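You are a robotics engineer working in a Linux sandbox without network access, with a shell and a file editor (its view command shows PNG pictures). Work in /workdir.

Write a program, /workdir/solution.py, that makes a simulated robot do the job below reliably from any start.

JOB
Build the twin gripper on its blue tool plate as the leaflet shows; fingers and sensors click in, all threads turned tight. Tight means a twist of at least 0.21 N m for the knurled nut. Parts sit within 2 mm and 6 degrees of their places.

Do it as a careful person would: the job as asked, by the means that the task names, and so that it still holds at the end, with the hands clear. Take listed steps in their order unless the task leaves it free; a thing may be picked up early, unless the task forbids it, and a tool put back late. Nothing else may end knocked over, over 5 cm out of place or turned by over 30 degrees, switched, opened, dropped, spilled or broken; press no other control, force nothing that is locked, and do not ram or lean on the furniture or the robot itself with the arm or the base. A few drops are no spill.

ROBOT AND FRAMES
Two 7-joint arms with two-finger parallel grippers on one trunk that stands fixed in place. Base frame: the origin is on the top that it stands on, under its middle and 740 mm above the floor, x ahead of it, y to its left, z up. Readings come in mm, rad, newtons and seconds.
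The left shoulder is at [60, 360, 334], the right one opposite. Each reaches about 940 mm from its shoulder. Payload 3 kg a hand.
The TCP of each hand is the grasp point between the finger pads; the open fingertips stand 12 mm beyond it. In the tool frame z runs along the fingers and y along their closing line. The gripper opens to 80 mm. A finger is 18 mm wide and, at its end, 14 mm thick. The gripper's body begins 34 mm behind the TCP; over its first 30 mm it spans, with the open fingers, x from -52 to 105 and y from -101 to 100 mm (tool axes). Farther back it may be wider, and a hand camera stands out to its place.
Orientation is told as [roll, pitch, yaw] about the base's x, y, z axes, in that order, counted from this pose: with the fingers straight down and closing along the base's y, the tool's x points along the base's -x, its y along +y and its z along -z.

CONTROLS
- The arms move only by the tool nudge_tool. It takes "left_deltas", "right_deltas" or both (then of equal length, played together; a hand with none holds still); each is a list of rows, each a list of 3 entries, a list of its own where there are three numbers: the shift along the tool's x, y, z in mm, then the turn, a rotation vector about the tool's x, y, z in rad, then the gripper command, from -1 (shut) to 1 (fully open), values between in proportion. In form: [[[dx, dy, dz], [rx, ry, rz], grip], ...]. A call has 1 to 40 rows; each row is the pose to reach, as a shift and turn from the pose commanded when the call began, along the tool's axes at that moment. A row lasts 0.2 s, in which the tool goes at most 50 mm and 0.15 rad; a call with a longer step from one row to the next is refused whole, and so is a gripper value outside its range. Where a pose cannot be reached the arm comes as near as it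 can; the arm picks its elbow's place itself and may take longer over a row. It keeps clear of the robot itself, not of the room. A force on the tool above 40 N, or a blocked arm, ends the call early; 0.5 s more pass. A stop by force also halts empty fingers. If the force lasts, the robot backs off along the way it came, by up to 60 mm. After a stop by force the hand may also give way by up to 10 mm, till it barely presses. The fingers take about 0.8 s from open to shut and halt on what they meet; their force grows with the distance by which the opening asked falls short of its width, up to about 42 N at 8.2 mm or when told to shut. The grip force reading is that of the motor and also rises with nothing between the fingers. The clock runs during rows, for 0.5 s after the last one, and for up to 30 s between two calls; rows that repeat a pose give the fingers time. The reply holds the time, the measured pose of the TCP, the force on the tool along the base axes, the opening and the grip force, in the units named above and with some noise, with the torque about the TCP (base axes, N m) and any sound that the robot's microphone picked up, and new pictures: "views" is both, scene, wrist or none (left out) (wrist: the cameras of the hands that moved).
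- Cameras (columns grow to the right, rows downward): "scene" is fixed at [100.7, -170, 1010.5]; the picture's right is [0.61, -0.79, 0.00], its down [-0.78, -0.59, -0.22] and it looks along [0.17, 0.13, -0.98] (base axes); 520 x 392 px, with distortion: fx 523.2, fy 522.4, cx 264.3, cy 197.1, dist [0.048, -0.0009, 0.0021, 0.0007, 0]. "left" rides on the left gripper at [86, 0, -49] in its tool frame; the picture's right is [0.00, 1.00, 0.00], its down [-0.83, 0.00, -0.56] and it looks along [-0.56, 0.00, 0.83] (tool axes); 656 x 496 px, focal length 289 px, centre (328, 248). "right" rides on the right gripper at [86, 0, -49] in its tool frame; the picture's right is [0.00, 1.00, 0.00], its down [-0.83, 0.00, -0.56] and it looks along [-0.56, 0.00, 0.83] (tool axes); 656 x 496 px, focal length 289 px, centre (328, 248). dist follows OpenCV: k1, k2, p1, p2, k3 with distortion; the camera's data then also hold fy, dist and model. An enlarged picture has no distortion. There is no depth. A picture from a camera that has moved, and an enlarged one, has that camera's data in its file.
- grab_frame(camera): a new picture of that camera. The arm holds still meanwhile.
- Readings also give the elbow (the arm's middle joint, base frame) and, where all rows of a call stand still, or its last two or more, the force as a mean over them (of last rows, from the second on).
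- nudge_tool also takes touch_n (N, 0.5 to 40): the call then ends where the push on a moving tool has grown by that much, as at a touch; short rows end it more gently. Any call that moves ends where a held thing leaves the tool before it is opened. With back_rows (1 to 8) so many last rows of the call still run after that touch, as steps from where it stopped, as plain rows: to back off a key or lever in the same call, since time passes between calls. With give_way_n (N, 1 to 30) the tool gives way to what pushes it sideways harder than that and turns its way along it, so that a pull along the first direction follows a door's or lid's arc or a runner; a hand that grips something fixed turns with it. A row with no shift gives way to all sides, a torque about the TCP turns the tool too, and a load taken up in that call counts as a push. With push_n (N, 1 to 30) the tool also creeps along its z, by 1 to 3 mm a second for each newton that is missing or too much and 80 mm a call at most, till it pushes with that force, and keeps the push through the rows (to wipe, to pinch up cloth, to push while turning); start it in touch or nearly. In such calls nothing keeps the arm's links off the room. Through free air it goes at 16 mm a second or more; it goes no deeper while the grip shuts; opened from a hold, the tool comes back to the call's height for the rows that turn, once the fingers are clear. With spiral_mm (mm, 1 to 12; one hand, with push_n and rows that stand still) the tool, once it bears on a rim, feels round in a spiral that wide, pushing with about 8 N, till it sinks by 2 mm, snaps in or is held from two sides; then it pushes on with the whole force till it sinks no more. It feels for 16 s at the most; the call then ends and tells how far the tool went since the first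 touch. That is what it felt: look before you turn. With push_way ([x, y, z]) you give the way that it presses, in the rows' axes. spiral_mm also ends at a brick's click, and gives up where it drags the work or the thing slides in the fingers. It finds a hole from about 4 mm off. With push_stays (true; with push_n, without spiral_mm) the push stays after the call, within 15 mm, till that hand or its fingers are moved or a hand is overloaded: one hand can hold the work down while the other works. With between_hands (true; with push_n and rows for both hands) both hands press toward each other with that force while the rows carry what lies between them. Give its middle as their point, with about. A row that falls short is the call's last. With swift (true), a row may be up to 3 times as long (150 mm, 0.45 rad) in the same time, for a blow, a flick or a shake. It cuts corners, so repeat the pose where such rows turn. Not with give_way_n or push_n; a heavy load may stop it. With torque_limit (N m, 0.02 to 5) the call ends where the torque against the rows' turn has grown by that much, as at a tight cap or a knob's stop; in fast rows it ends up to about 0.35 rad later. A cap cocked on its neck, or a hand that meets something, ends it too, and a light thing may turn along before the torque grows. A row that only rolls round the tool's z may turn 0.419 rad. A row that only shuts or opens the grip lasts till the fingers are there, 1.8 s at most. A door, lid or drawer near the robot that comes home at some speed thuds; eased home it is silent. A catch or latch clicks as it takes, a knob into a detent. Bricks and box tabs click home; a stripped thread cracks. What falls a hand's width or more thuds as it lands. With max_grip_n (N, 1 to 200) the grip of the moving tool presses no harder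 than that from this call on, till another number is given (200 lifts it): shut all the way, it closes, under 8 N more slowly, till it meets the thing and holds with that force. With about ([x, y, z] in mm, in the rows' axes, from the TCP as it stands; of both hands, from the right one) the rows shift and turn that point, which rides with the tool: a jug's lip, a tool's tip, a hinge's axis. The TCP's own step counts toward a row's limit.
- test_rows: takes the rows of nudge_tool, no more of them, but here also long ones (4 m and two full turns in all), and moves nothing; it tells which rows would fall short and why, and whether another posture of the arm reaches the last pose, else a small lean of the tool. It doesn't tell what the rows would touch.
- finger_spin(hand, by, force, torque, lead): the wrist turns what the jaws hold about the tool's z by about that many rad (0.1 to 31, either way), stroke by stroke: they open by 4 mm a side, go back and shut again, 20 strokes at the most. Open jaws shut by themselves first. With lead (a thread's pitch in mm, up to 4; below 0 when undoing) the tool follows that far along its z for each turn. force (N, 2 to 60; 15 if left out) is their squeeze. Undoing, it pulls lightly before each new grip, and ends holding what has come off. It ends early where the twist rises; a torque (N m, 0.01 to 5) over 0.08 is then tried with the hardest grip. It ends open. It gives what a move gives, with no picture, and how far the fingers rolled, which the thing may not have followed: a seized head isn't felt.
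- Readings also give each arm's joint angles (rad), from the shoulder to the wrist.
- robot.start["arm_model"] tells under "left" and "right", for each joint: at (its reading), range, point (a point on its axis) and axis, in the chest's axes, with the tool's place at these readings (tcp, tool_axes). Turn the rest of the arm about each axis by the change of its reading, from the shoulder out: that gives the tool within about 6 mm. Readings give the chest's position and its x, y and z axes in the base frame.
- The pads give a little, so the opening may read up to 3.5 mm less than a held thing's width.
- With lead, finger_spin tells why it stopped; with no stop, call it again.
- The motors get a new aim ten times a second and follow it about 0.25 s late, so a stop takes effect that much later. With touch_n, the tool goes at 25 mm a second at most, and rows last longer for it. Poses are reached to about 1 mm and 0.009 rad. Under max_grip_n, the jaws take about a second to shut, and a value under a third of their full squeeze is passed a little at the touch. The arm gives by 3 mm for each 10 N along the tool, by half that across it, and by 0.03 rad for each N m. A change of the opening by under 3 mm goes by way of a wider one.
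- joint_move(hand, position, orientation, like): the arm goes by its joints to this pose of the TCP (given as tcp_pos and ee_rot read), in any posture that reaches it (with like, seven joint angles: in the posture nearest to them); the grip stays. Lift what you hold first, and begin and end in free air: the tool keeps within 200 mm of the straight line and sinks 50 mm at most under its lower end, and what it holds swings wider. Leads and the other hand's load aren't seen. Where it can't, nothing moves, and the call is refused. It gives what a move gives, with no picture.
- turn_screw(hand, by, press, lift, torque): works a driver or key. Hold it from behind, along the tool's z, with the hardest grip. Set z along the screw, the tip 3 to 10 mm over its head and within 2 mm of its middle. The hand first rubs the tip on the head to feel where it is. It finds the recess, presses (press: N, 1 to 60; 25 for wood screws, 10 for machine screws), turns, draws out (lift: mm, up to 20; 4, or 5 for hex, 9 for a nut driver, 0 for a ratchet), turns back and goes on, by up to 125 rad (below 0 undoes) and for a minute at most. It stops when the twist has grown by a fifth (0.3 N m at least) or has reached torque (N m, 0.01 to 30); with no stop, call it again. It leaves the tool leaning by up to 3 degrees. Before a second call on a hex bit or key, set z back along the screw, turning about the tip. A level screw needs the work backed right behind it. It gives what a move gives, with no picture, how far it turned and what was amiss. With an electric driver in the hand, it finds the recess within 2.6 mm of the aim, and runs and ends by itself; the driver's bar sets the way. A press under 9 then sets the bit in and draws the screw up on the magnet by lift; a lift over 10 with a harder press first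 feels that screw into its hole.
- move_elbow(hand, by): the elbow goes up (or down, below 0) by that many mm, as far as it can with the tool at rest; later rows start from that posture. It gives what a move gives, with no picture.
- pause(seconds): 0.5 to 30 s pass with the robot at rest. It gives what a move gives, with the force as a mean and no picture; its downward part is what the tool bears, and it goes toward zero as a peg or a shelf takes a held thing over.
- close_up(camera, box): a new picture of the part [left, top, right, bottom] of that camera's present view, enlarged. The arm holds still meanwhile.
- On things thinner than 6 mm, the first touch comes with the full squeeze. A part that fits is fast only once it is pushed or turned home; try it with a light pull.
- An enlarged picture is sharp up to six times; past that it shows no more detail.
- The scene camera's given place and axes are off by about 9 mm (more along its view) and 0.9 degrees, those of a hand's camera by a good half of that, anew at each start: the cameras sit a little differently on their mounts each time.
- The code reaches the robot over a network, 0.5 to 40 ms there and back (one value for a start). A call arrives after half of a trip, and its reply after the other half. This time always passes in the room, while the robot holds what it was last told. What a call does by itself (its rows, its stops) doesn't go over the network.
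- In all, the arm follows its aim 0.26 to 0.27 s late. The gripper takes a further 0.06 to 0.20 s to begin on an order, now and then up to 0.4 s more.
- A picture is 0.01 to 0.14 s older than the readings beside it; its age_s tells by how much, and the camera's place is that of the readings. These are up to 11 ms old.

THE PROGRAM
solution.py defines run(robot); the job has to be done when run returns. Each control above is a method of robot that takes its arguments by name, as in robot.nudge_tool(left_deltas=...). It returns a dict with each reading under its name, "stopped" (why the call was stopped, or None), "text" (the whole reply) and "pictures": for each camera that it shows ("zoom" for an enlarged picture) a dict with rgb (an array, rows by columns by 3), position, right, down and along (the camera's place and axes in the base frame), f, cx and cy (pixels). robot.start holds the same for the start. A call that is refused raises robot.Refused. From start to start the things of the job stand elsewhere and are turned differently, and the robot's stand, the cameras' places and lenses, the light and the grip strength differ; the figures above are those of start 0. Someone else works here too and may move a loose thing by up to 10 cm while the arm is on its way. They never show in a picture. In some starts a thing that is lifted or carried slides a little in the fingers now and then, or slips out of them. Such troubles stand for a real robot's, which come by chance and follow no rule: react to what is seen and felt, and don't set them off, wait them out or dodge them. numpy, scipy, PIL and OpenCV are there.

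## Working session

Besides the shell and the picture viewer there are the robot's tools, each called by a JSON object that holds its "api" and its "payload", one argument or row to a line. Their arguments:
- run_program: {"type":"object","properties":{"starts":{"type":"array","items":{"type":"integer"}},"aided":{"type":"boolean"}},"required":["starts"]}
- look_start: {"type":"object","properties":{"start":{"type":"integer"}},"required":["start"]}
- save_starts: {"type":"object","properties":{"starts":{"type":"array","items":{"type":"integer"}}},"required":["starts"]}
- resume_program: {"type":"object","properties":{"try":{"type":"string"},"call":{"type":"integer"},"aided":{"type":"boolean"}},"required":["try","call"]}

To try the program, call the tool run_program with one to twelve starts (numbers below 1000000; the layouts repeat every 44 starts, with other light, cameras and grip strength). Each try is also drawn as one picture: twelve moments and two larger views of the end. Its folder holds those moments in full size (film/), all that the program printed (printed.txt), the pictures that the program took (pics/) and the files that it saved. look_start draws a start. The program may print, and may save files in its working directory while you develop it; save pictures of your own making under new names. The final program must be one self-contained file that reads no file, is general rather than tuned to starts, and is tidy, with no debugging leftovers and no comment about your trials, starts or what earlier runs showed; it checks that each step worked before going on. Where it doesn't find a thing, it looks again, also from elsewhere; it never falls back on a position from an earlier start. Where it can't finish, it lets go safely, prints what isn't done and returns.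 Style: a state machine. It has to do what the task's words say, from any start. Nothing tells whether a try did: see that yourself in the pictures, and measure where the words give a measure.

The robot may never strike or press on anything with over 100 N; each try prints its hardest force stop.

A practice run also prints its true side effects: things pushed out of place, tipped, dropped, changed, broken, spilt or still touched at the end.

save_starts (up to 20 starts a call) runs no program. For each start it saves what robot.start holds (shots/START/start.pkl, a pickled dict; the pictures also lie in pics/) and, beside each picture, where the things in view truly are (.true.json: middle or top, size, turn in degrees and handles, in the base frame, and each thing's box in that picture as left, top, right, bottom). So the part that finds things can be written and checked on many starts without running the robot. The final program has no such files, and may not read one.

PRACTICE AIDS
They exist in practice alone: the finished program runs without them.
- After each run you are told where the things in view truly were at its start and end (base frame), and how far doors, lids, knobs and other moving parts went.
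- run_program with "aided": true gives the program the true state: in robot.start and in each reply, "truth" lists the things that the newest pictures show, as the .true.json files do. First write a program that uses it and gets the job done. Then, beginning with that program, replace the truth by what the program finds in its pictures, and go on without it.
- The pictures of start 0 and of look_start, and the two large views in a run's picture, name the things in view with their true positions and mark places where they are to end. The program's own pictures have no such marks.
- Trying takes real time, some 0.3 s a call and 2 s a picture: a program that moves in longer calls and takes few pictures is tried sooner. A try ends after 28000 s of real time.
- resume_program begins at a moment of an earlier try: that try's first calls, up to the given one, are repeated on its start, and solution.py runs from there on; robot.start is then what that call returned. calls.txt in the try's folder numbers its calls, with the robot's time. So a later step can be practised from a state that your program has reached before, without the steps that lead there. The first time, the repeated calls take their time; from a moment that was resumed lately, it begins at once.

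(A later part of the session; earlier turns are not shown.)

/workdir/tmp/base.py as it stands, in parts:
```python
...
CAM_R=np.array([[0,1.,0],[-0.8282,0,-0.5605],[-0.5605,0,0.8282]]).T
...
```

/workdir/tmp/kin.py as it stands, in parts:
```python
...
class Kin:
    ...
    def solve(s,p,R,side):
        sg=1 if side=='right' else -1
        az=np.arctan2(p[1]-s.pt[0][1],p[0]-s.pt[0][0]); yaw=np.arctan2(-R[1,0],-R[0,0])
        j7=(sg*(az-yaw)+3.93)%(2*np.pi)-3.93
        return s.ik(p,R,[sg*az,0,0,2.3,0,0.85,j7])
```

View /workdir/tmp/a.png

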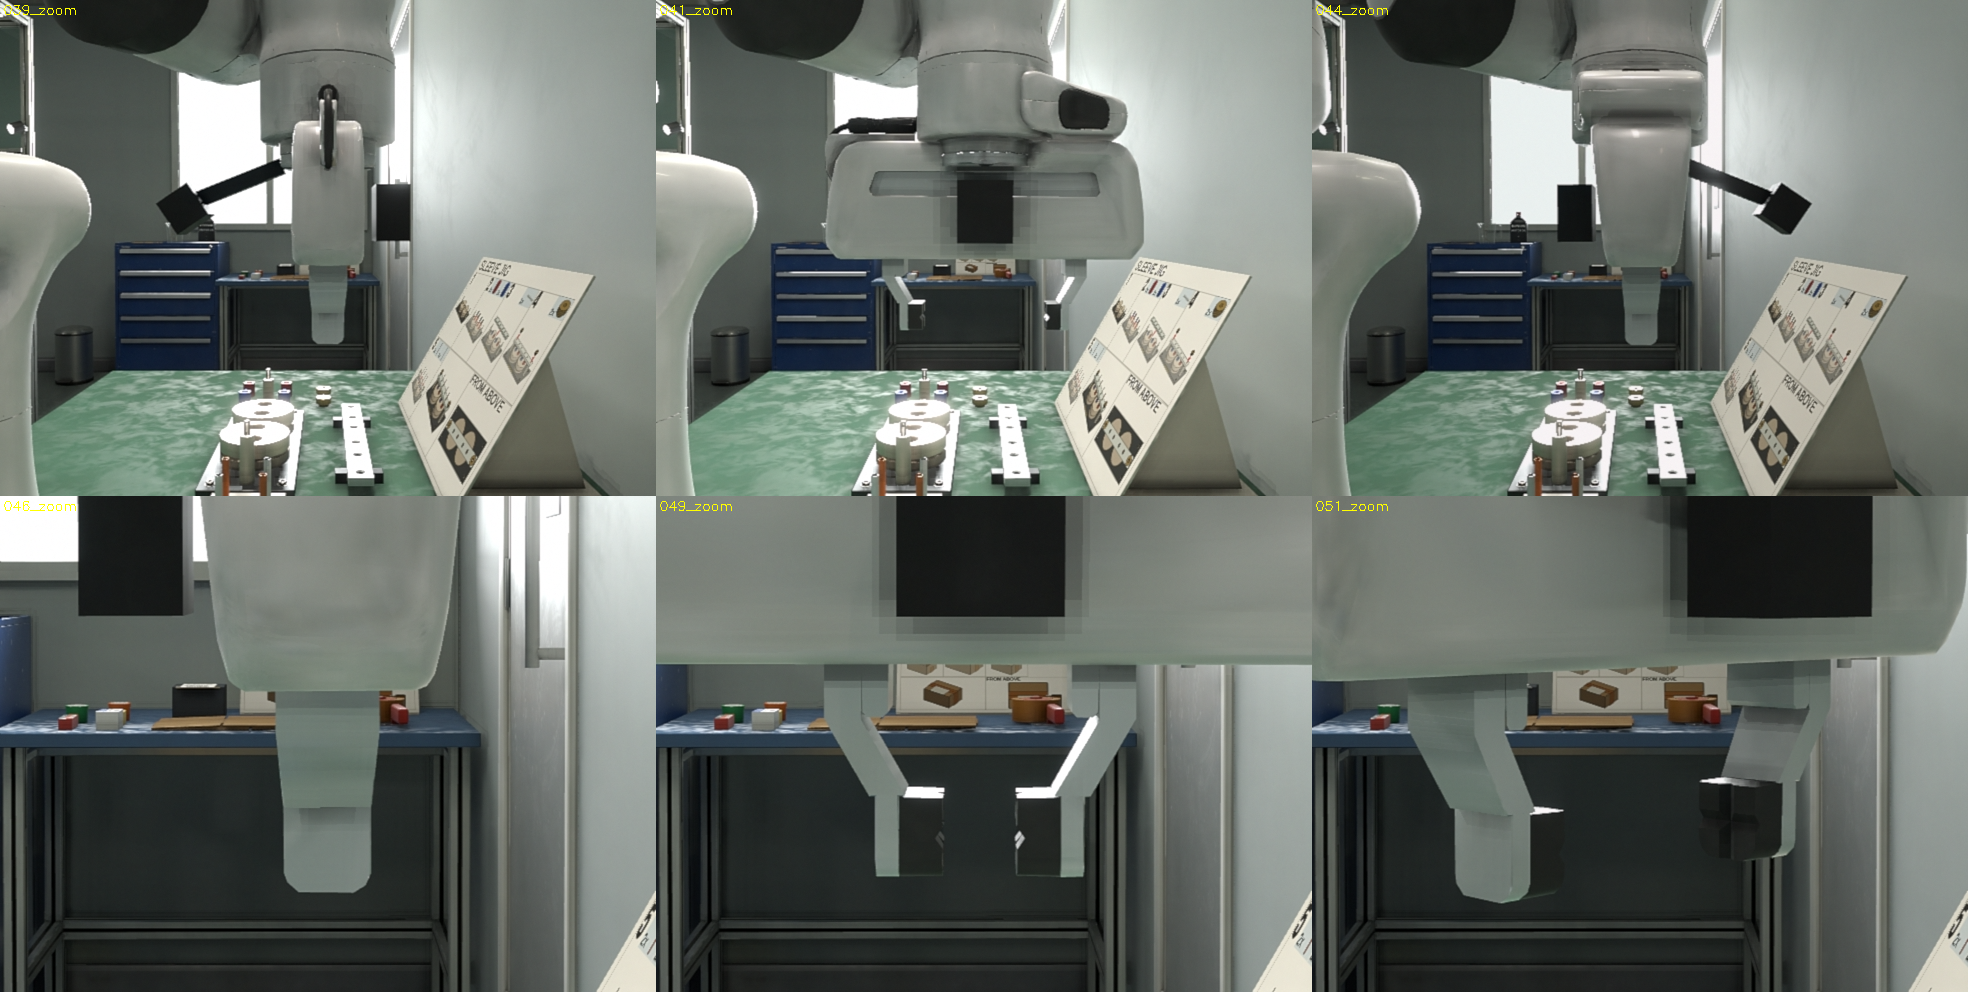

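```bash
cd /workdir; python3 - <<'E'
import cv2,pickle
a=cv2.imread('runs/009_start0/pics/007_right.png');b=cv2.imread('runs/009_start0/pics/029_left.png')
c=cv2.resize(pickle.load(open('shots/2/start.pkl','rb'))['pictures']['scene']['rgb'][:,:,::-1],(656,496))
import numpy as np
cv2.imwrite('tmp/a.png',np.hstack([a[::-1,::-1],b[::-1,::-1],c]))
E
cat runs/009_start0/pics/007_right.json runs/009_start0/pics/029_left.json
```

```text
{"position": [411.4, -72.0, 363.4], "right": [-0.173, -0.9849, -0.0004], "down": [0.0884, -0.0159, 0.9959], "along": [-0.9809, 0.1723, 0.0897], "f": 288.9, "cx": 328.0, "cy": 248.0, "age_s": 0.039}{"position": [264.1, -6.8, 339.7], "right": [0.8658, -0.5005, 0.0008], "down": [-0.2112, -0.3637, 0.9072], "along": [-0.4538, -0.7856, -0.4205], "f": 288.9, "cx": 328.0, "cy": 248.0, "age_s": 0.03}
```

View /workdir/tmp/a.png

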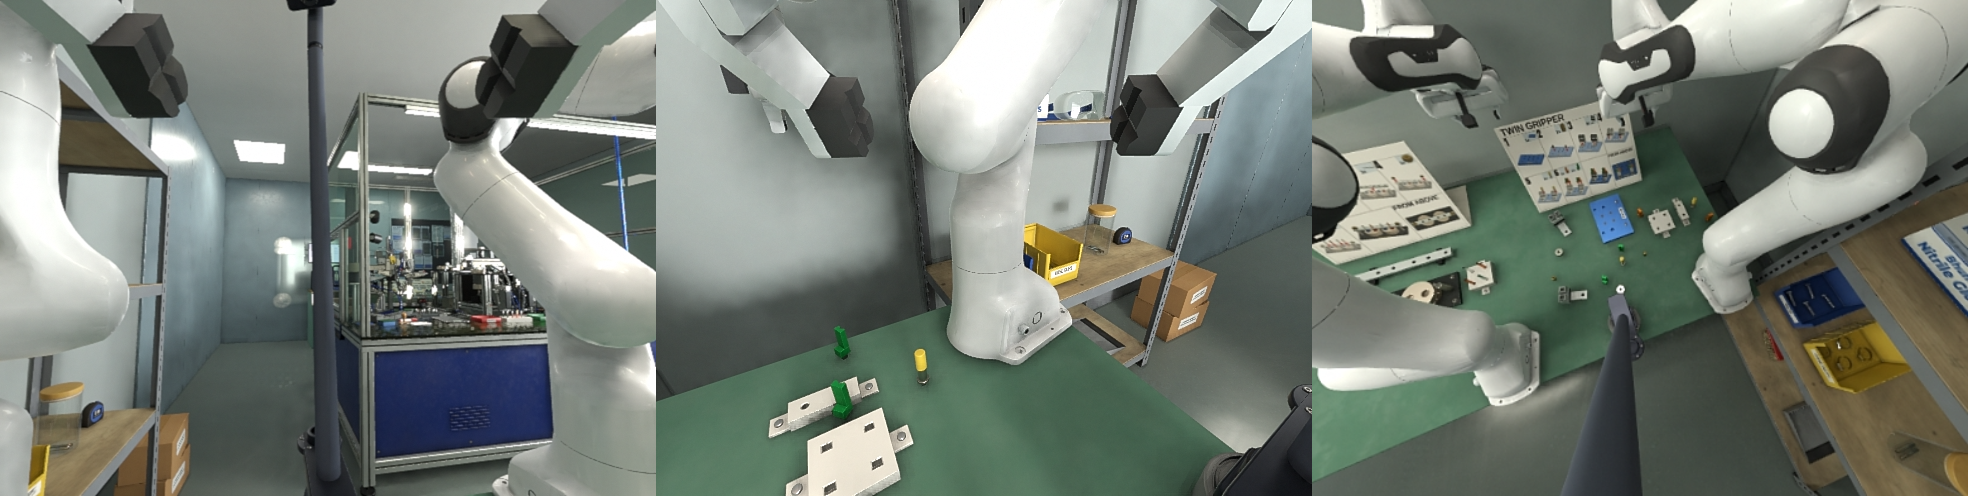

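```bash
cd /workdir; python3 - <<'E'
import numpy as np,json,pickle
np.set_printoptions(suppress=True,precision=0)
def ray(p,u,v):
    d=np.array(p['along'])+np.array(p['right'])*(u-p['cx'])/p['f']+np.array(p['down'])*(v-p['cy'])/p['f']; return np.array(p['position']),d/np.linalg.norm(d)
def tri(rs):
    A=sum(np.eye(3)-np.outer(d,d) for o,d in rs); b=sum((np.eye(3)-np.outer(d,d))@o for o,d in rs); x=np.linalg.solve(A,b); return x,[round(np.linalg.norm(np.cross(x-o,d))) for o,d in rs]
a=json.load(open('runs/009_start0/pics/007_right.json'));b=json.load(open('runs/009_start0/pics/029_left.json'))
A=lambda u,v:ray(a,655-u,495-v); B=lambda u,v:ray(b,655-(u-656),495-v)
print('far front post at low board',tri([A(158,409),B(1176,253)]))
print('far front post at mid board',tri([A(163,286),B(1216,110)]))
for u,v in ((928,266),(903,50),(1060,298)):
    o,d=B(u,v); print([o+d*(y-o[1])/d[1] for y in (-480,-520,-800,-850)])
o,d=A(167,172);print(o+d*(-500-o[1])/d[1])
s=pickle.load(open('shots/2/start.pkl','rb'))['pictures']['scene']
for u,v in ((1755,283),(1850,225),(1960,160)):
    o,d=ray(s,(u-1312)*520/656,v*392/496); print([o+d*(y-o[1])/d[1] for y in (-480,-520)])
for u,v in ((1712,305),(1800,480)):
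    o,d=ray(s,(u-1312)*520/656,v*392/496); print([o+d*(y-o[1])/d[1] for y in (-480,-520)])
for u,v in ((318,30),(320,250),(328,470)):
    o,d=A(u,v);print('mast',o+d*(0-o[1])/d[1], o+d*(-o[0])/d[0])
E
```

```text
far front post at low board (array([-1150.,  -617.,  -275.]), [8, 8])
far front post at mid board (array([-799., -488.,  331.]), [20, 20])
[array([ 112., -480.,   75.]), array([  99., -520.,   52.]), array([   9., -800., -105.]), array([  -7., -850., -133.])]
[array([ 120., -480.,  420.]), array([ 107., -520.,  427.]), array([  22., -800.,  474.]), array([   7., -850.,  482.])]
[array([-257., -480., -128.]), array([-301., -520., -167.]), array([-609., -800., -444.]), array([-664., -850., -493.])]
[-784. -500.  758.]
[array([ -39., -480.,  -38.]), array([ -34., -520., -117.])]
[array([ -34., -480.,  430.]), array([ -28., -520.,  391.])]
[array([ -35., -480.,  616.]), array([ -29., -520.,  593.])]
[array([ -25., -480., -657.]), array([ -18., -520., -790.])]
[array([-871., -480., -550.]), array([-938., -520., -674.])]
mast [-99.   0. 829.] [  0. -14. 738.]
mast [-66.   0. 402.] [  0. -10. 397.]
mast [ 10.   0. 103.] [ 0.  2. 97.]
```

```bash
cd /workdir
cat > tmp/meas.py <<'E'
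import numpy as np,cv2,pickle
from scipy.spatial.transform import Rotation as Rot
from scipy.optimize import least_squares
from scipy.ndimage import map_coordinates
np.set_printoptions(suppress=True,precision=2,linewidth=200)
CAM_P=np.array([86.,0,-49.]); CAM_R=np.array([[0,1.,0],[-0.8282,0,-0.5605],[-0.5605,0,0.8282]]).T
def cam(pic,cal):
    R=np.array([pic['right'],pic['down'],pic['along']]).T; u,_,v=np.linalg.svd(R); R=u@v
    return R@Rot.from_rotvec(cal[3:6]).as_matrix(), pic['position']+R@cal[:3]
def proj(pic,cal,P):
    R,t=cam(pic,cal); d=(P-t)@R
    return d[:,:2]/d[:,2:]*pic['f']+[pic['cx']+cal[6],pic['cy']+cal[7]]
def place(x,P):
    c,s=np.cos(x[2]),np.sin(x[2]); return P@np.array([[c,s,0],[-s,c,0],[0,0,1]])+[x[0],x[1],0]
def line(a,b,n=12):
    a,b=np.array(a,float),np.array(b,float); t=np.linspace(.1,.9,n)[:,None]; return np.hstack([a+(b-a)*t,np.tile((b-a)/np.linalg.norm(b-a),(n,1))])
def rect(x0,x1,y0,y1,z,n=12):
    c=[(x0,y0,z),(x1,y0,z),(x1,y1,z),(x0,y1,z)]; return np.vstack([line(c[i],c[(i+1)%4],n) for i in range(4)])
def circ(x,y,z,r,n=24):
    a=np.arange(n)*2*np.pi/n; return np.c_[x+r*np.cos(a),y+r*np.sin(a),a*0+z,-np.sin(a),np.cos(a),a*0]
def search(pic,u,nrm,w):
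    im=cv2.GaussianBlur(np.sqrt(pic['rgb'].astype('f4')),(0,0),0.8); s=np.arange(-w,w+.01,.5)
    g=(u[:,None]+nrm[:,None]*s[:,None]).astype('f4'); pr=cv2.remap(im,g[...,0],g[...,1],cv2.INTER_LINEAR,borderMode=cv2.BORDER_REPLICATE)
    d=np.linalg.norm(pr[:,2:]-pr[:,:-2],axis=2); k=np.argmax((d*np.exp(-(s[1:-1]/w)**2))[:,1:-1],1)+1; i=np.arange(len(u))
    a,b,c=d[i,k-1],d[i,k],d[i,k+1]; o=np.clip(.5*(a-c)/(a-2*b+c-1e-9),-1,1)
    ok=(b>.25)&(u>3).all(1)&(u<[652,492]).all(1)
    return u+nrm*(s[1:-1][k]+.5*o)[:,None],ok
def fit(pics,model,x0,widths,prior=None):
    # model(x,i)-> cal, world samples
    x=np.array(x0,float)
    for w in widths:
        M=[]
        for i,p in enumerate(pics):
            cal,P,T=model(x,i); u=proj(p,cal,P); t=proj(p,cal,P+.1*T)-u; t/=np.linalg.norm(t,axis=1)[:,None]; n=t[:,::-1]*[1,-1]
            M.append((*search(p,u,n,w),n))
        def res(x):
            r=[]
            for i,p in enumerate(pics):
                cal,P,T=model(x,i); v,ok,n=M[i]; r.append((((proj(p,cal,P)-v)*n).sum(1))[ok])
            return np.concatenate(r+([prior(x)] if prior else []))
        s=least_squares(res,x,loss='cauchy',f_scale=max(.4,w/5),x_scale='jac'); x=s.x
    r=res(x); print('n',len(r),'med',np.median(abs(r)))
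    return x
def draw(p,cal,P,sc=1):
    im=cv2.resize(p['rgb'][:,:,::-1],None,fx=sc,fy=sc).copy()
    for u in proj(p,cal,P): cv2.circle(im,tuple((((u+.5)*sc-.5)*16).round().astype(int)),8,(0,0,255),-1,cv2.LINE_AA,4)
    return im[::-1,::-1]
E
cat > tmp/m1.py <<'E'
from meas import *
log=pickle.load(open('../runs/008_start0/log.pkl','rb')); pics=[l['pic'] for l in log if l['tag']=='plate']
def geo(g):
    z,bx,by,br,sy,sr,ly,lw,lh,ty,tz,tr,W,H=g
    return np.vstack([rect(-W,W,-H,H,z,25),*[circ(s*bx,by,z,br) for s in(-1,1)],*[circ(s*bx,sy,z,sr) for s in(-1,1)],rect(-lw,lw,ly-lh,ly+lh,z),*[circ(s*bx,ty,tz,tr) for s in(-1,1)]])
g0=[12,52,12,7.5,47,5.5,-46,25,7,-42,27,3.4,90,60]
def model(x,i):
    E=geo(g0 if len(x)==9 else x[9:23]); return np.r_[x[:6],-.5,-.5] if len(x)<25 else np.r_[x[:6],x[23:25]],place(x[6:9],E[:,:3]),place([0,0,x[8]],E[:,3:])
x=fit(pics,model,[0,0,0,0,0,0,330,-79,np.radians(-84)],[25,20,12,6,3]); print(x[:3],x[3:6]*57.3,x[6:8],x[8]*57.3)
x=fit(pics,model,np.r_[x,g0],[4,3,2]); print(x[:3],x[3:6]*57.3,x[6:8],x[8]*57.3,x[9:])
np.save('cal_r0.npy',np.r_[x[:6],-.5,-.5])
cv2.imwrite('a.png',np.hstack([draw(pics[i],*model(x,i)[:2],1.5) for i in (1,3)]))
E
cd tmp; python3 m1.py
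```

```text
n 2026 med 0.5770022268723549
[ 0.6  -1.35 21.25] [-0.08  0.04 -0.4 ] [328.81 -78.37] -83.37011290895032
n 2026 med 0.2940493812737427
[ 0.74 -1.27 21.64] [-0.04  0.01 -0.36] [328.8  -78.34] -83.37247213428999 [ 11.92  51.95  12.01   7.06  47.06   5.   -45.95  25.14   7.15 -41.91  26.92   3.03  89.94  59.79]
```

View /workdir/tmp/a.png

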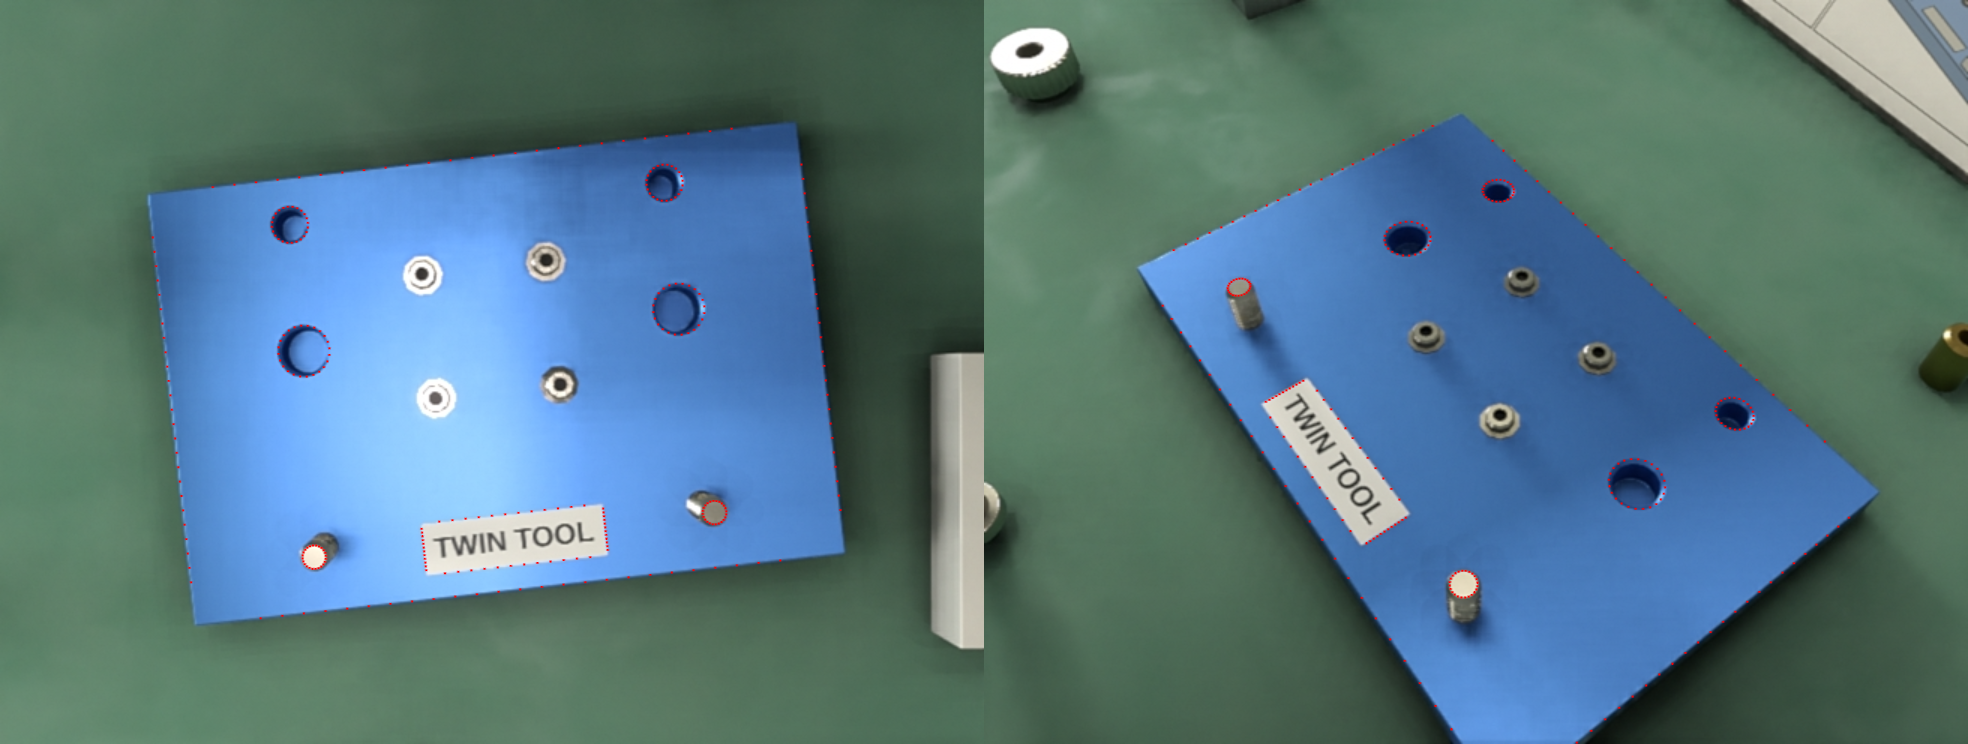

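```bash
cd /workdir/tmp; cat > m2.py <<'E'
from meas import *
import meas
np.set_printoptions(precision=3)
log=pickle.load(open('../runs/008_start0/log.pkl','rb')); pics=[l['pic'] for l in log if l['tag']=='plate']
for l in log[:12]:
    R,t=cam(l['pic'],np.zeros(8)); Rt=R@CAM_R.T
    print(t-Rt@CAM_P-l['p'],Rot.from_matrix(Rt@l['R'].T).as_rotvec()*57.3)
def geo(g):
    z,bx,by,br,sy,sr,ly,lw,lh,ty,tz,tr,W,H=g
    return np.vstack([rect(-W,W,-H,H,z,25),*[circ(s*bx,by,z,br) for s in(-1,1)],*[circ(s*bx,sy,z,sr) for s in(-1,1)],rect(-lw,lw,ly-lh,ly+lh,z),*[circ(s*bx,ty,tz,tr) for s in(-1,1)]])
g0=[12,52,12,7.05,47,5.,-46,25.1,7.1,-42,27,3.0,89.9,59.9]; E=geo(g0)
def proj2(pic,cal,P):
    R,t=cam(pic,cal); R=Rot.from_rotvec(cal[9:12]).as_matrix()@R; d=(P-t)@R
    return d[:,:2]/d[:,2:]*pic['f']*(1+cal[8])+[pic['cx']+cal[6],pic['cy']+cal[7]]
meas.proj=proj2
c0=np.load('cal_r0.npy')
for name,free in (('base',[]),('f',[8]),('z',[12]),('wrot',[9,10,11]),('all',[8,9,10,11,12])):
    def model(x,i):
        c=np.r_[x[:6],-.5,-.5,np.zeros(5)]; c[free]=x[9:]
        return c,place(x[6:9],E[:,:3])+[0,0,c[12]],place([0,0,x[8]],E[:,3:])
    x=fit(pics,model,np.r_[c0[:6],328.8,-78.3,np.radians(-83.4),np.zeros(len(free))],[3,2,2]); print(name,x[:3],x[3:6]*57.3,x[6:8],x[8]*57.3,x[9:]*[1 if k==12 else 100 if k==8 else 57.3 for k in free])
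meas.proj=proj
c=np.r_[x[:6],-.5,-.5]
for p in pics:
    def model(x,i): return c0,place(x,E[:,:3])+[0,0,x[3]],place([0,0,x[2]],E[:,3:])
    y=fit([p],model,[328.8,-78.3,np.radians(-83.4),0],[3,2,2]); print(y*[1,1,57.3,1])
E
python3 m2.py
```

```text
[-0.571  0.466 -0.011] [-0.097  0.008 -0.056]
[-0.271  0.856  0.299] [ 0.012  0.004 -0.013]
[-0.115  0.783  0.2  ] [ 0.074  0.    -0.078]
[-0.14   0.858  0.355] [ 0.144  0.022 -0.074]
[-0.201  0.933  0.156] [ 0.195  0.153 -0.067]
[-0.58   0.693  0.334] [ 0.037  0.255 -0.047]
[-0.157  0.798  0.282] [ 0.159  0.151 -0.028]
[-0.488  0.798  0.404] [ 0.103  0.19  -0.075]
[-0.115  0.833  0.39 ] [ 0.156  0.157 -0.004]
[-0.2    0.565 -0.066] [-0.018 -0.1   -0.079]
[-0.247  0.521 -0.052] [ 0.071 -0.031 -0.08 ]
[-0.261  0.571 -0.137] [-0.149  0.044 -0.044]
n 2017 med 0.3122232460287929
base [ 0.766 -1.268 21.514] [-0.05   0.008 -0.373] [328.831 -78.345] -83.36638375975768 []
n 2016 med 0.31077658392367474
f [ 0.797 -1.228 22.427] [-0.036  0.001 -0.358] [328.83  -78.344] -83.38180027639315 [-0.404]
n 2018 med 0.3158999639990633
z [ 0.768 -1.303 21.54 ] [-0.056  0.007 -0.371] [328.834 -78.343] -83.36960497544045 [-0.022]
n 2025 med 0.3102770978534008
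wrot [ 0.795 -1.397 21.639] [-0.076 -0.03  -0.288] [329.147 -78.394] -83.39761387179064 [-0.005 -0.078  0.053]
n 2024 med 0.30562221097517817
all [ 0.809 -1.355 22.224] [-0.067 -0.032 -0.272] [329.156 -78.395] -83.41551911720558 [-0.283 -0.004 -0.081  0.053  0.04 ]
n 286 med 0.39710495010778346
[328.827 -78.513 -83.316  -0.263]
n 292 med 0.24060405018347386
[328.827 -78.261 -83.37   -0.119]
n 288 med 0.2898110587637046
[329.018 -78.392 -83.411  -0.355]
n 284 med 0.23345460556496006
[328.834 -78.309 -83.385  -0.042]
n 287 med 0.21776150844693276
[328.874 -78.315 -83.371   0.017]
n 291 med 0.2606568867019842
[328.956 -78.52  -83.389   0.318]
n 292 med 0.35243270466865245
[328.868 -78.189 -83.363  -0.219]
```

```bash
cd /workdir/tmp; cat > m3.py <<'E'
from meas import *
log=pickle.load(open('../runs/008_start0/log.pkl','rb'))+pickle.load(open('../runs/009_start0/log.pkl','rb'))
c0=np.load('cal_r0.npy')
def get(tag): return [l['pic'] for l in log if l['tag']==tag and l['side']=='right']
out=[]
def run(pics,geo,x0,g0,show,names,w=[25,12,6]):
    def model(x,i):
        E=geo(x[3:] if len(x)>3 else g0,pics[i],x); return c0,place(x[:3],E[:,:3]),place([0,0,x[2]],E[:,3:])
    x=fit(pics,model,x0,w,lambda x:[(x[2]-x0[2])*.1])
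    x=fit(pics,model,np.r_[x,g0],[10,6,4,3],lambda x:np.r_[(x[3:]-g0)*.3,(x[2]-x0[2])*.1]); print(x[:2],x[2]*57.3,dict(zip(names.split(),x[3:].round(2).tolist())))
    for i in show: out.append(draw(pics[i],*model(x,i)[:2]))
def body(g,p,x):
    H,jx,jw,jd,sw,hz,bw,bd,tw,tz,ty,hy,hr=g
    return np.vstack([*[rect(s*jx-jw,s*jx+jw,-jd,jd,H) for s in(-1,1)],*[rect(s*jx-sw,s*jx+sw,-sw,sw,H) for s in(-1,1)],rect(-bw,bw,-bd,bd,hz),rect(-tw,tw,ty,-14,tz)[np.r_[0:24,36:48]],circ(0,hy,tz,hr)])
run(get('body'),body,[379-27,146-1.4,np.radians(93)],[58,12.5,10,11,6,47,23,14,14,8,-68,-54,5.2],[0,2,4],'H jx jw jd sw hz bw bd tw tz ty hy hr')
def limb(p,x,r,z0,z1):
    d=cam(p,c0)[1][:2]-x[:2]; a=np.arctan2(d[1],d[0])-x[2]; b=np.arccos(min(1,r/np.hypot(*d)))
    return np.vstack([line([r*np.cos(a+s*b),r*np.sin(a+s*b),z0],[r*np.cos(a+s*b),r*np.sin(a+s*b),z1]) for s in(-1,1)])
def near(p,x,r,z,sg=1):
    d=cam(p,c0)[1][:2]-x[:2]; a=np.arctan2(d[1],d[0])-x[2]+np.linspace(-1.2,1.2,14)+(sg<0)*np.pi
    return np.c_[r*np.cos(a),r*np.sin(a),a*0+z,-np.sin(a),np.cos(a),a*0]
run(get('nut'),lambda g,p,x:np.vstack([circ(0,0,g[0],g[1]),circ(0,0,g[0],g[2]),limb(p,x,g[3],6,14),near(p,x,g[3],g[4])]),[259,119,0],[16,13,4.8,14,4],[1],'H r hole R z0')
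run(get('bush')[1:],lambda g,p,x:np.vstack([circ(0,0,g[0],g[1]),circ(0,0,g[0],g[2]),limb(p,x,g[3],2,17),near(p,x,g[3],g[4])]),[449,-141,0],[19,4.8,3,6,17.8],[0],'H r hole R z0')
run(get('sensor')[-2:],lambda g,p,x:np.vstack([near(p,x,g[0],g[1],-1),near(p,x,g[2],g[3]),limb(p,x,g[2],33,55),limb(p,x,g[4],14,25),near(p,x,g[5],g[6]),near(p,x,g[5],g[7]),limb(p,x,g[8],1,2)]),[199,-53,0],[6.5,57.5,7,30,6,8.5,6,9,4],[1],'rt zt R z0 rm rc zc0 zc1 rp')
def fing(g,p,x):
    H,a,b,w,z0,z1,c,pg=g
    return np.vstack([rect(a,b,-w,w,H),rect(c,b,-w,w,z1),rect(c,b,-w,w,z0),*[line([u,v,z1],[u,v,H]) for u in(a,b) for v in(-w,w)],rect(-pg,pg,-pg,pg,0.3)])
run(get('flat'),fing,[475,-211,np.radians(79+180)],[53,0,8,8,8,19,-8,4.5],[0,2,3],'H a b w z0 z1 c peg')
cv2.imwrite('a.png',np.vstack([np.hstack(out[i*3:i*3+3]) for i in range(3)]))
E
python3 m3.py
```

```text
n 1322 med 1.4533517916150958
n 1296 med 0.674214060524003
[351.58 145.73] 93.12880603568925 {'H': 57.93, 'jx': 12.42, 'jw': 9.76, 'jd': 10.79, 'sw': 5.6, 'hz': 46.24, 'bw': 22.98, 'bd': 14.09, 'tw': 13.96, 'tz': 7.62, 'ty': -67.71, 'hy': -53.98, 'hr': 4.32}
n 247 med 1.5212225598498685
n 216 med 0.6819698327380337
[258.33 119.8 ] -25.627053003444107 {'H': 16.01, 'r': 14.19, 'hole': 4.92, 'R': 13.96, 'z0': 5.73}
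n 163 med 1.1896605136943035
n 162 med 1.0257068698071645
[ 448.36 -140.72] -1441.0082204726789 {'H': 19.0, 'r': 4.8, 'hole': 3.0, 'R': 6.0, 'z0': 17.8}
n 209 med 1.0021228215421887
n 204 med 0.20743844814106532
[198.07 -52.28] 0.057100542192000434 {'rt': 6.38, 'zt': 58.06, 'R': 6.99, 'z0': 31.03, 'rm': 5.91, 'rc': 8.17, 'zc0': 6.17, 'zc1': 8.04, 'rp': 4.14}
n 781 med 2.843742038727651
n 702 med 0.6818315596865757
[ 474.3  -209.75] 259.972420638338 {'H': 52.54, 'a': 0.3, 'b': 8.18, 'w': 7.73, 'z0': 9.15, 'z1': 20.56, 'c': -7.56, 'peg': 4.32}
```

View /workdir/tmp/a.png

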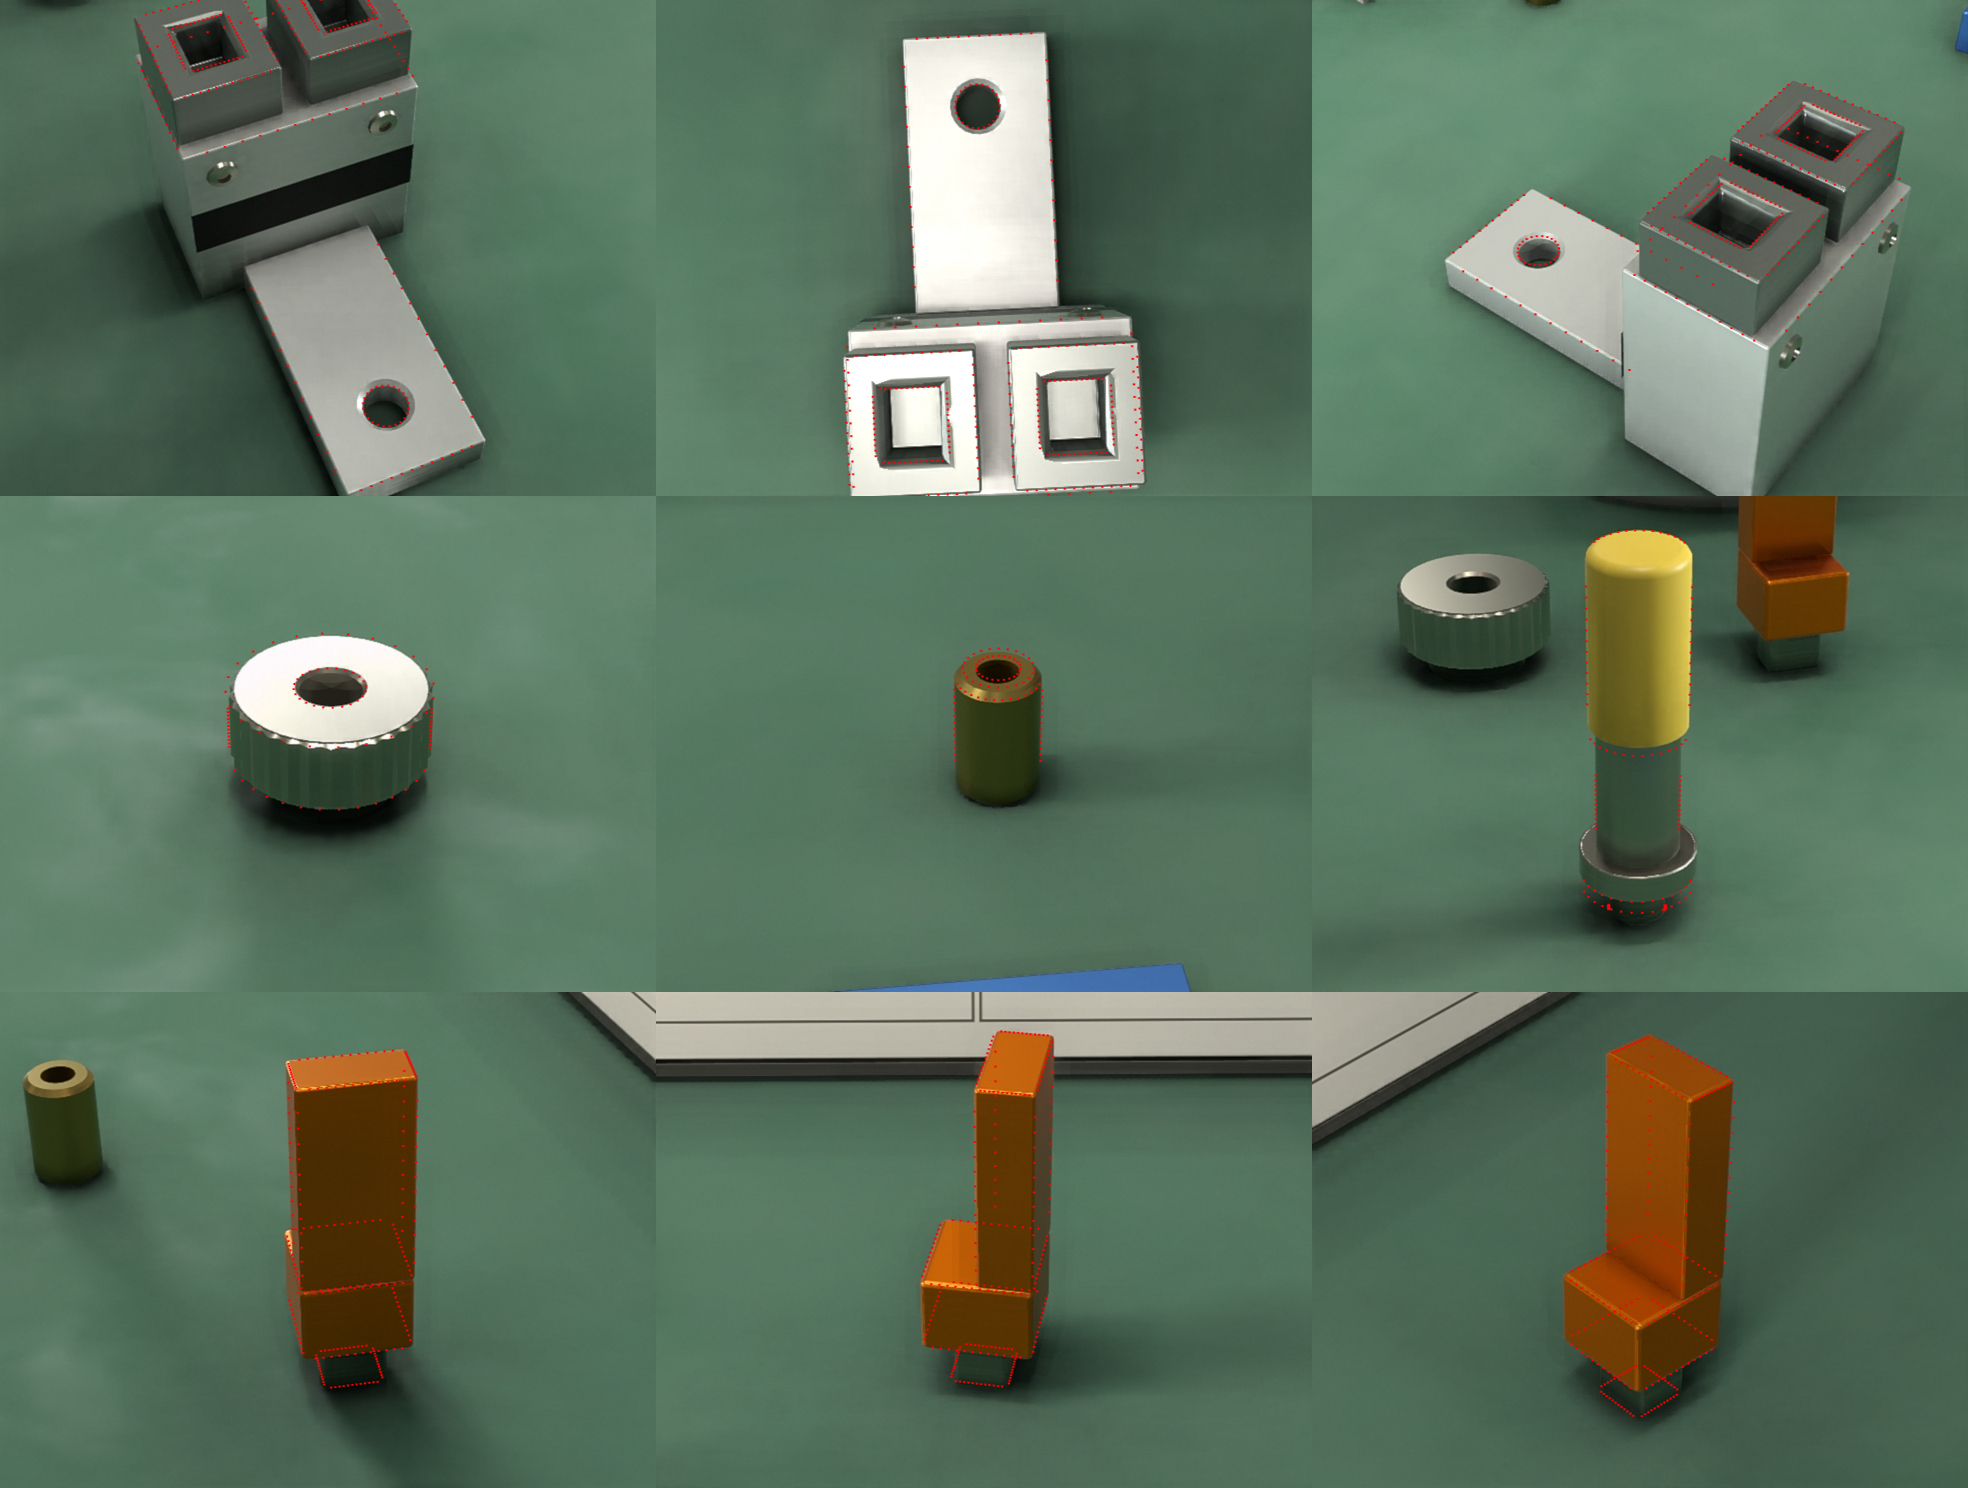

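```bash
cd /workdir/tmp; python3 - <<'E'
import re
s=open('m3.py').read()
head=s[:s.index('def body')]+s[s.index('def limb'):s.index("run(get('nut')")]
head+='''
run(get('sensor')[-2:],lambda g,p,x:np.vstack([near(p,x,g[0],g[1],-1),near(p,x,g[2],g[3]),limb(p,x,g[2],34,55),limb(p,x,g[4],16,25),near(p,x,g[5],g[6]),near(p,x,g[5],g[7]),near(p,x,4,g[8])]),[198.07,-52.28,0],[6.5,57.8,7,32.5,6,8.3,8.3,12,0.3],[0,1],'rt zt R z0 rm rc zc0 zc1 zp',[3])
def fing(g,p,x):
    H,a,b,w,z0,z1,c,vw,vd=g
    return np.vstack([rect(a,b,-w,w,H)[np.r_[0:12,24:48]],line([b,-vw,H],[b-vd,0,H]),line([b,vw,H],[b-vd,0,H]),line([c,-w,z1],[c,w,z1]),line([c,-w,z0],[c,w,z0]),line([c,w,z0],[8,w,z0]),*[line([a,v,z1],[a,v,H]) for v in(-w,w)],line([b,w,z1],[b,w,H]),line([a,-w,z1],[a,w,z1])])
run(get('vee'),fing,[286.5,-413.5,np.radians(-153)],[53,0,8,8,9,21,-8,4.5,3],[0,1],'H a b w z0 z1 c vw vd')
p=get('stands')[0]
for z in (12,):
    Y,X=np.meshgrid(np.linspace(-170,-400,656),np.linspace(390,216,496)); u=proj(p,c0,np.c_[X.ravel(),Y.ravel(),X.ravel()*0+z]).reshape(496,656,2).astype('f4')
def st(g,p,x):
    H,a,b,hx,hy,hs,H2,oy,c,d,ox=g
    return np.vstack([rect(-a,a,-b,b,H),*[rect(i*hx-hs,i*hx+hs,j*hy-hs,j*hy+hs,H,5) for i in(-1,1) for j in(-1,1)],rect(ox-c,ox+c,oy-d,oy+d,H2)])
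def ray(p,u,v,z):
    R,t=cam(p,c0); d=R@[(655-u-p['cx']+.5)/p['f'],(495-v-p['cy']+.5)/p['f'],1]; return (t+d*(z-t[2])/d[2]).round(1)
out.append(p['rgb'][::-1,::-1,::-1]); out.append([l['pic'] for l in log if l['tag']=='stands' and l['side']=='left'][0]['rgb'][::-1,::-1,::-1])
cv2.imwrite('a.png',np.vstack([np.hstack(out[i*3:i*3+3]) for i in range(2)]))
for z in (0,4,10,12,14): print(z,[ray(p,u/.75,(v-372)/.75,z).tolist() for u,v in ((321,476),(392,542),(299,591),(237,513),(297,601),(380,596),(355,607))])
for z in (0,10,12,14): print(z,[ray(p,u/.75,(v-372)/.75,z).tolist() for u,v in ((160,568),(201,548),(263,643),(219,668),(216,676),(278,683),(243,703))])
'''
exec(head)
E
```

```text
n 233 med 0.5428012340570637
n 243 med 0.28544739865540775
[198.08 -52.26] -0.0034993486068803353 {'rt': 6.39, 'zt': 58.05, 'R': 6.97, 'z0': 32.31, 'rm': 5.91, 'rc': 8.34, 'zc0': 8.2, 'zc1': 12.41, 'zp': 0.41}
n 281 med 1.4853560070820033
n 291 med 0.47627631378496066
[ 286.12 -413.68] -151.76947098197456 {'H': 52.76, 'a': 0.16, 'b': 7.8, 'w': 7.86, 'z0': 9.7, 'z1': 21.36, 'c': -7.96, 'vw': 3.8, 'vd': 2.55}
0 [[442.4, -369.6, 0.0], [387.1, -386.8, 0.0], [380.4, -325.6, 0.0], [437.6, -312.8, 0.0], [375.7, -322.2, 0.0], [361.5, -364.4, 0.0], [361.1, -349.1, 0.0]]
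4 [[440.2, -367.8, 4.0], [385.9, -384.6, 4.0], [379.3, -324.5, 4.0], [435.4, -312.0, 4.0], [374.7, -321.2, 4.0], [360.7, -362.6, 4.0], [360.4, -347.6, 4.0]]
10 [[436.7, -365.0, 10.0], [384.0, -381.3, 10.0], [377.6, -322.9, 10.0], [432.2, -310.7, 10.0], [373.1, -319.7, 10.0], [359.5, -360.0, 10.0], [359.2, -345.4, 10.0]]
12 [[435.6, -364.0, 12.0], [383.3, -380.2, 12.0], [377.0, -322.4, 12.0], [431.1, -310.3, 12.0], [372.6, -319.2, 12.0], [359.1, -359.1, 12.0], [358.8, -344.6, 12.0]]
14 [[434.5, -363.1, 14.0], [382.7, -379.1, 14.0], [376.4, -321.8, 14.0], [430.0, -309.9, 14.0], [372.0, -318.7, 14.0], [358.7, -358.2, 14.0], [358.4, -343.9, 14.0]]
0 [[421.3, -260.8, 0.0], [424.3, -285.7, 0.0], [362.0, -296.6, 0.0], [358.8, -271.4, 0.0], [355.7, -268.7, 0.0], [341.0, -295.6, 0.0], [338.9, -276.2, 0.0]]
10 [[416.6, -261.1, 10.0], [419.4, -284.9, 10.0], [360.0, -295.3, 10.0], [356.9, -271.3, 10.0], [354.0, -268.6, 10.0], [340.0, -294.3, 10.0], [338.0, -275.8, 10.0]]
12 [[415.7, -261.2, 12.0], [418.5, -284.7, 12.0], [359.5, -295.0, 12.0], [356.5, -271.2, 12.0], [353.6, -268.6, 12.0], [339.8, -294.0, 12.0], [337.8, -275.7, 12.0]]
14 [[414.7, -261.2, 14.0], [417.5, -284.5, 14.0], [359.1, -294.7, 14.0], [356.1, -271.2, 14.0], [353.3, -268.6, 14.0], [339.6, -293.8, 14.0], [337.6, -275.6, 14.0]]
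```

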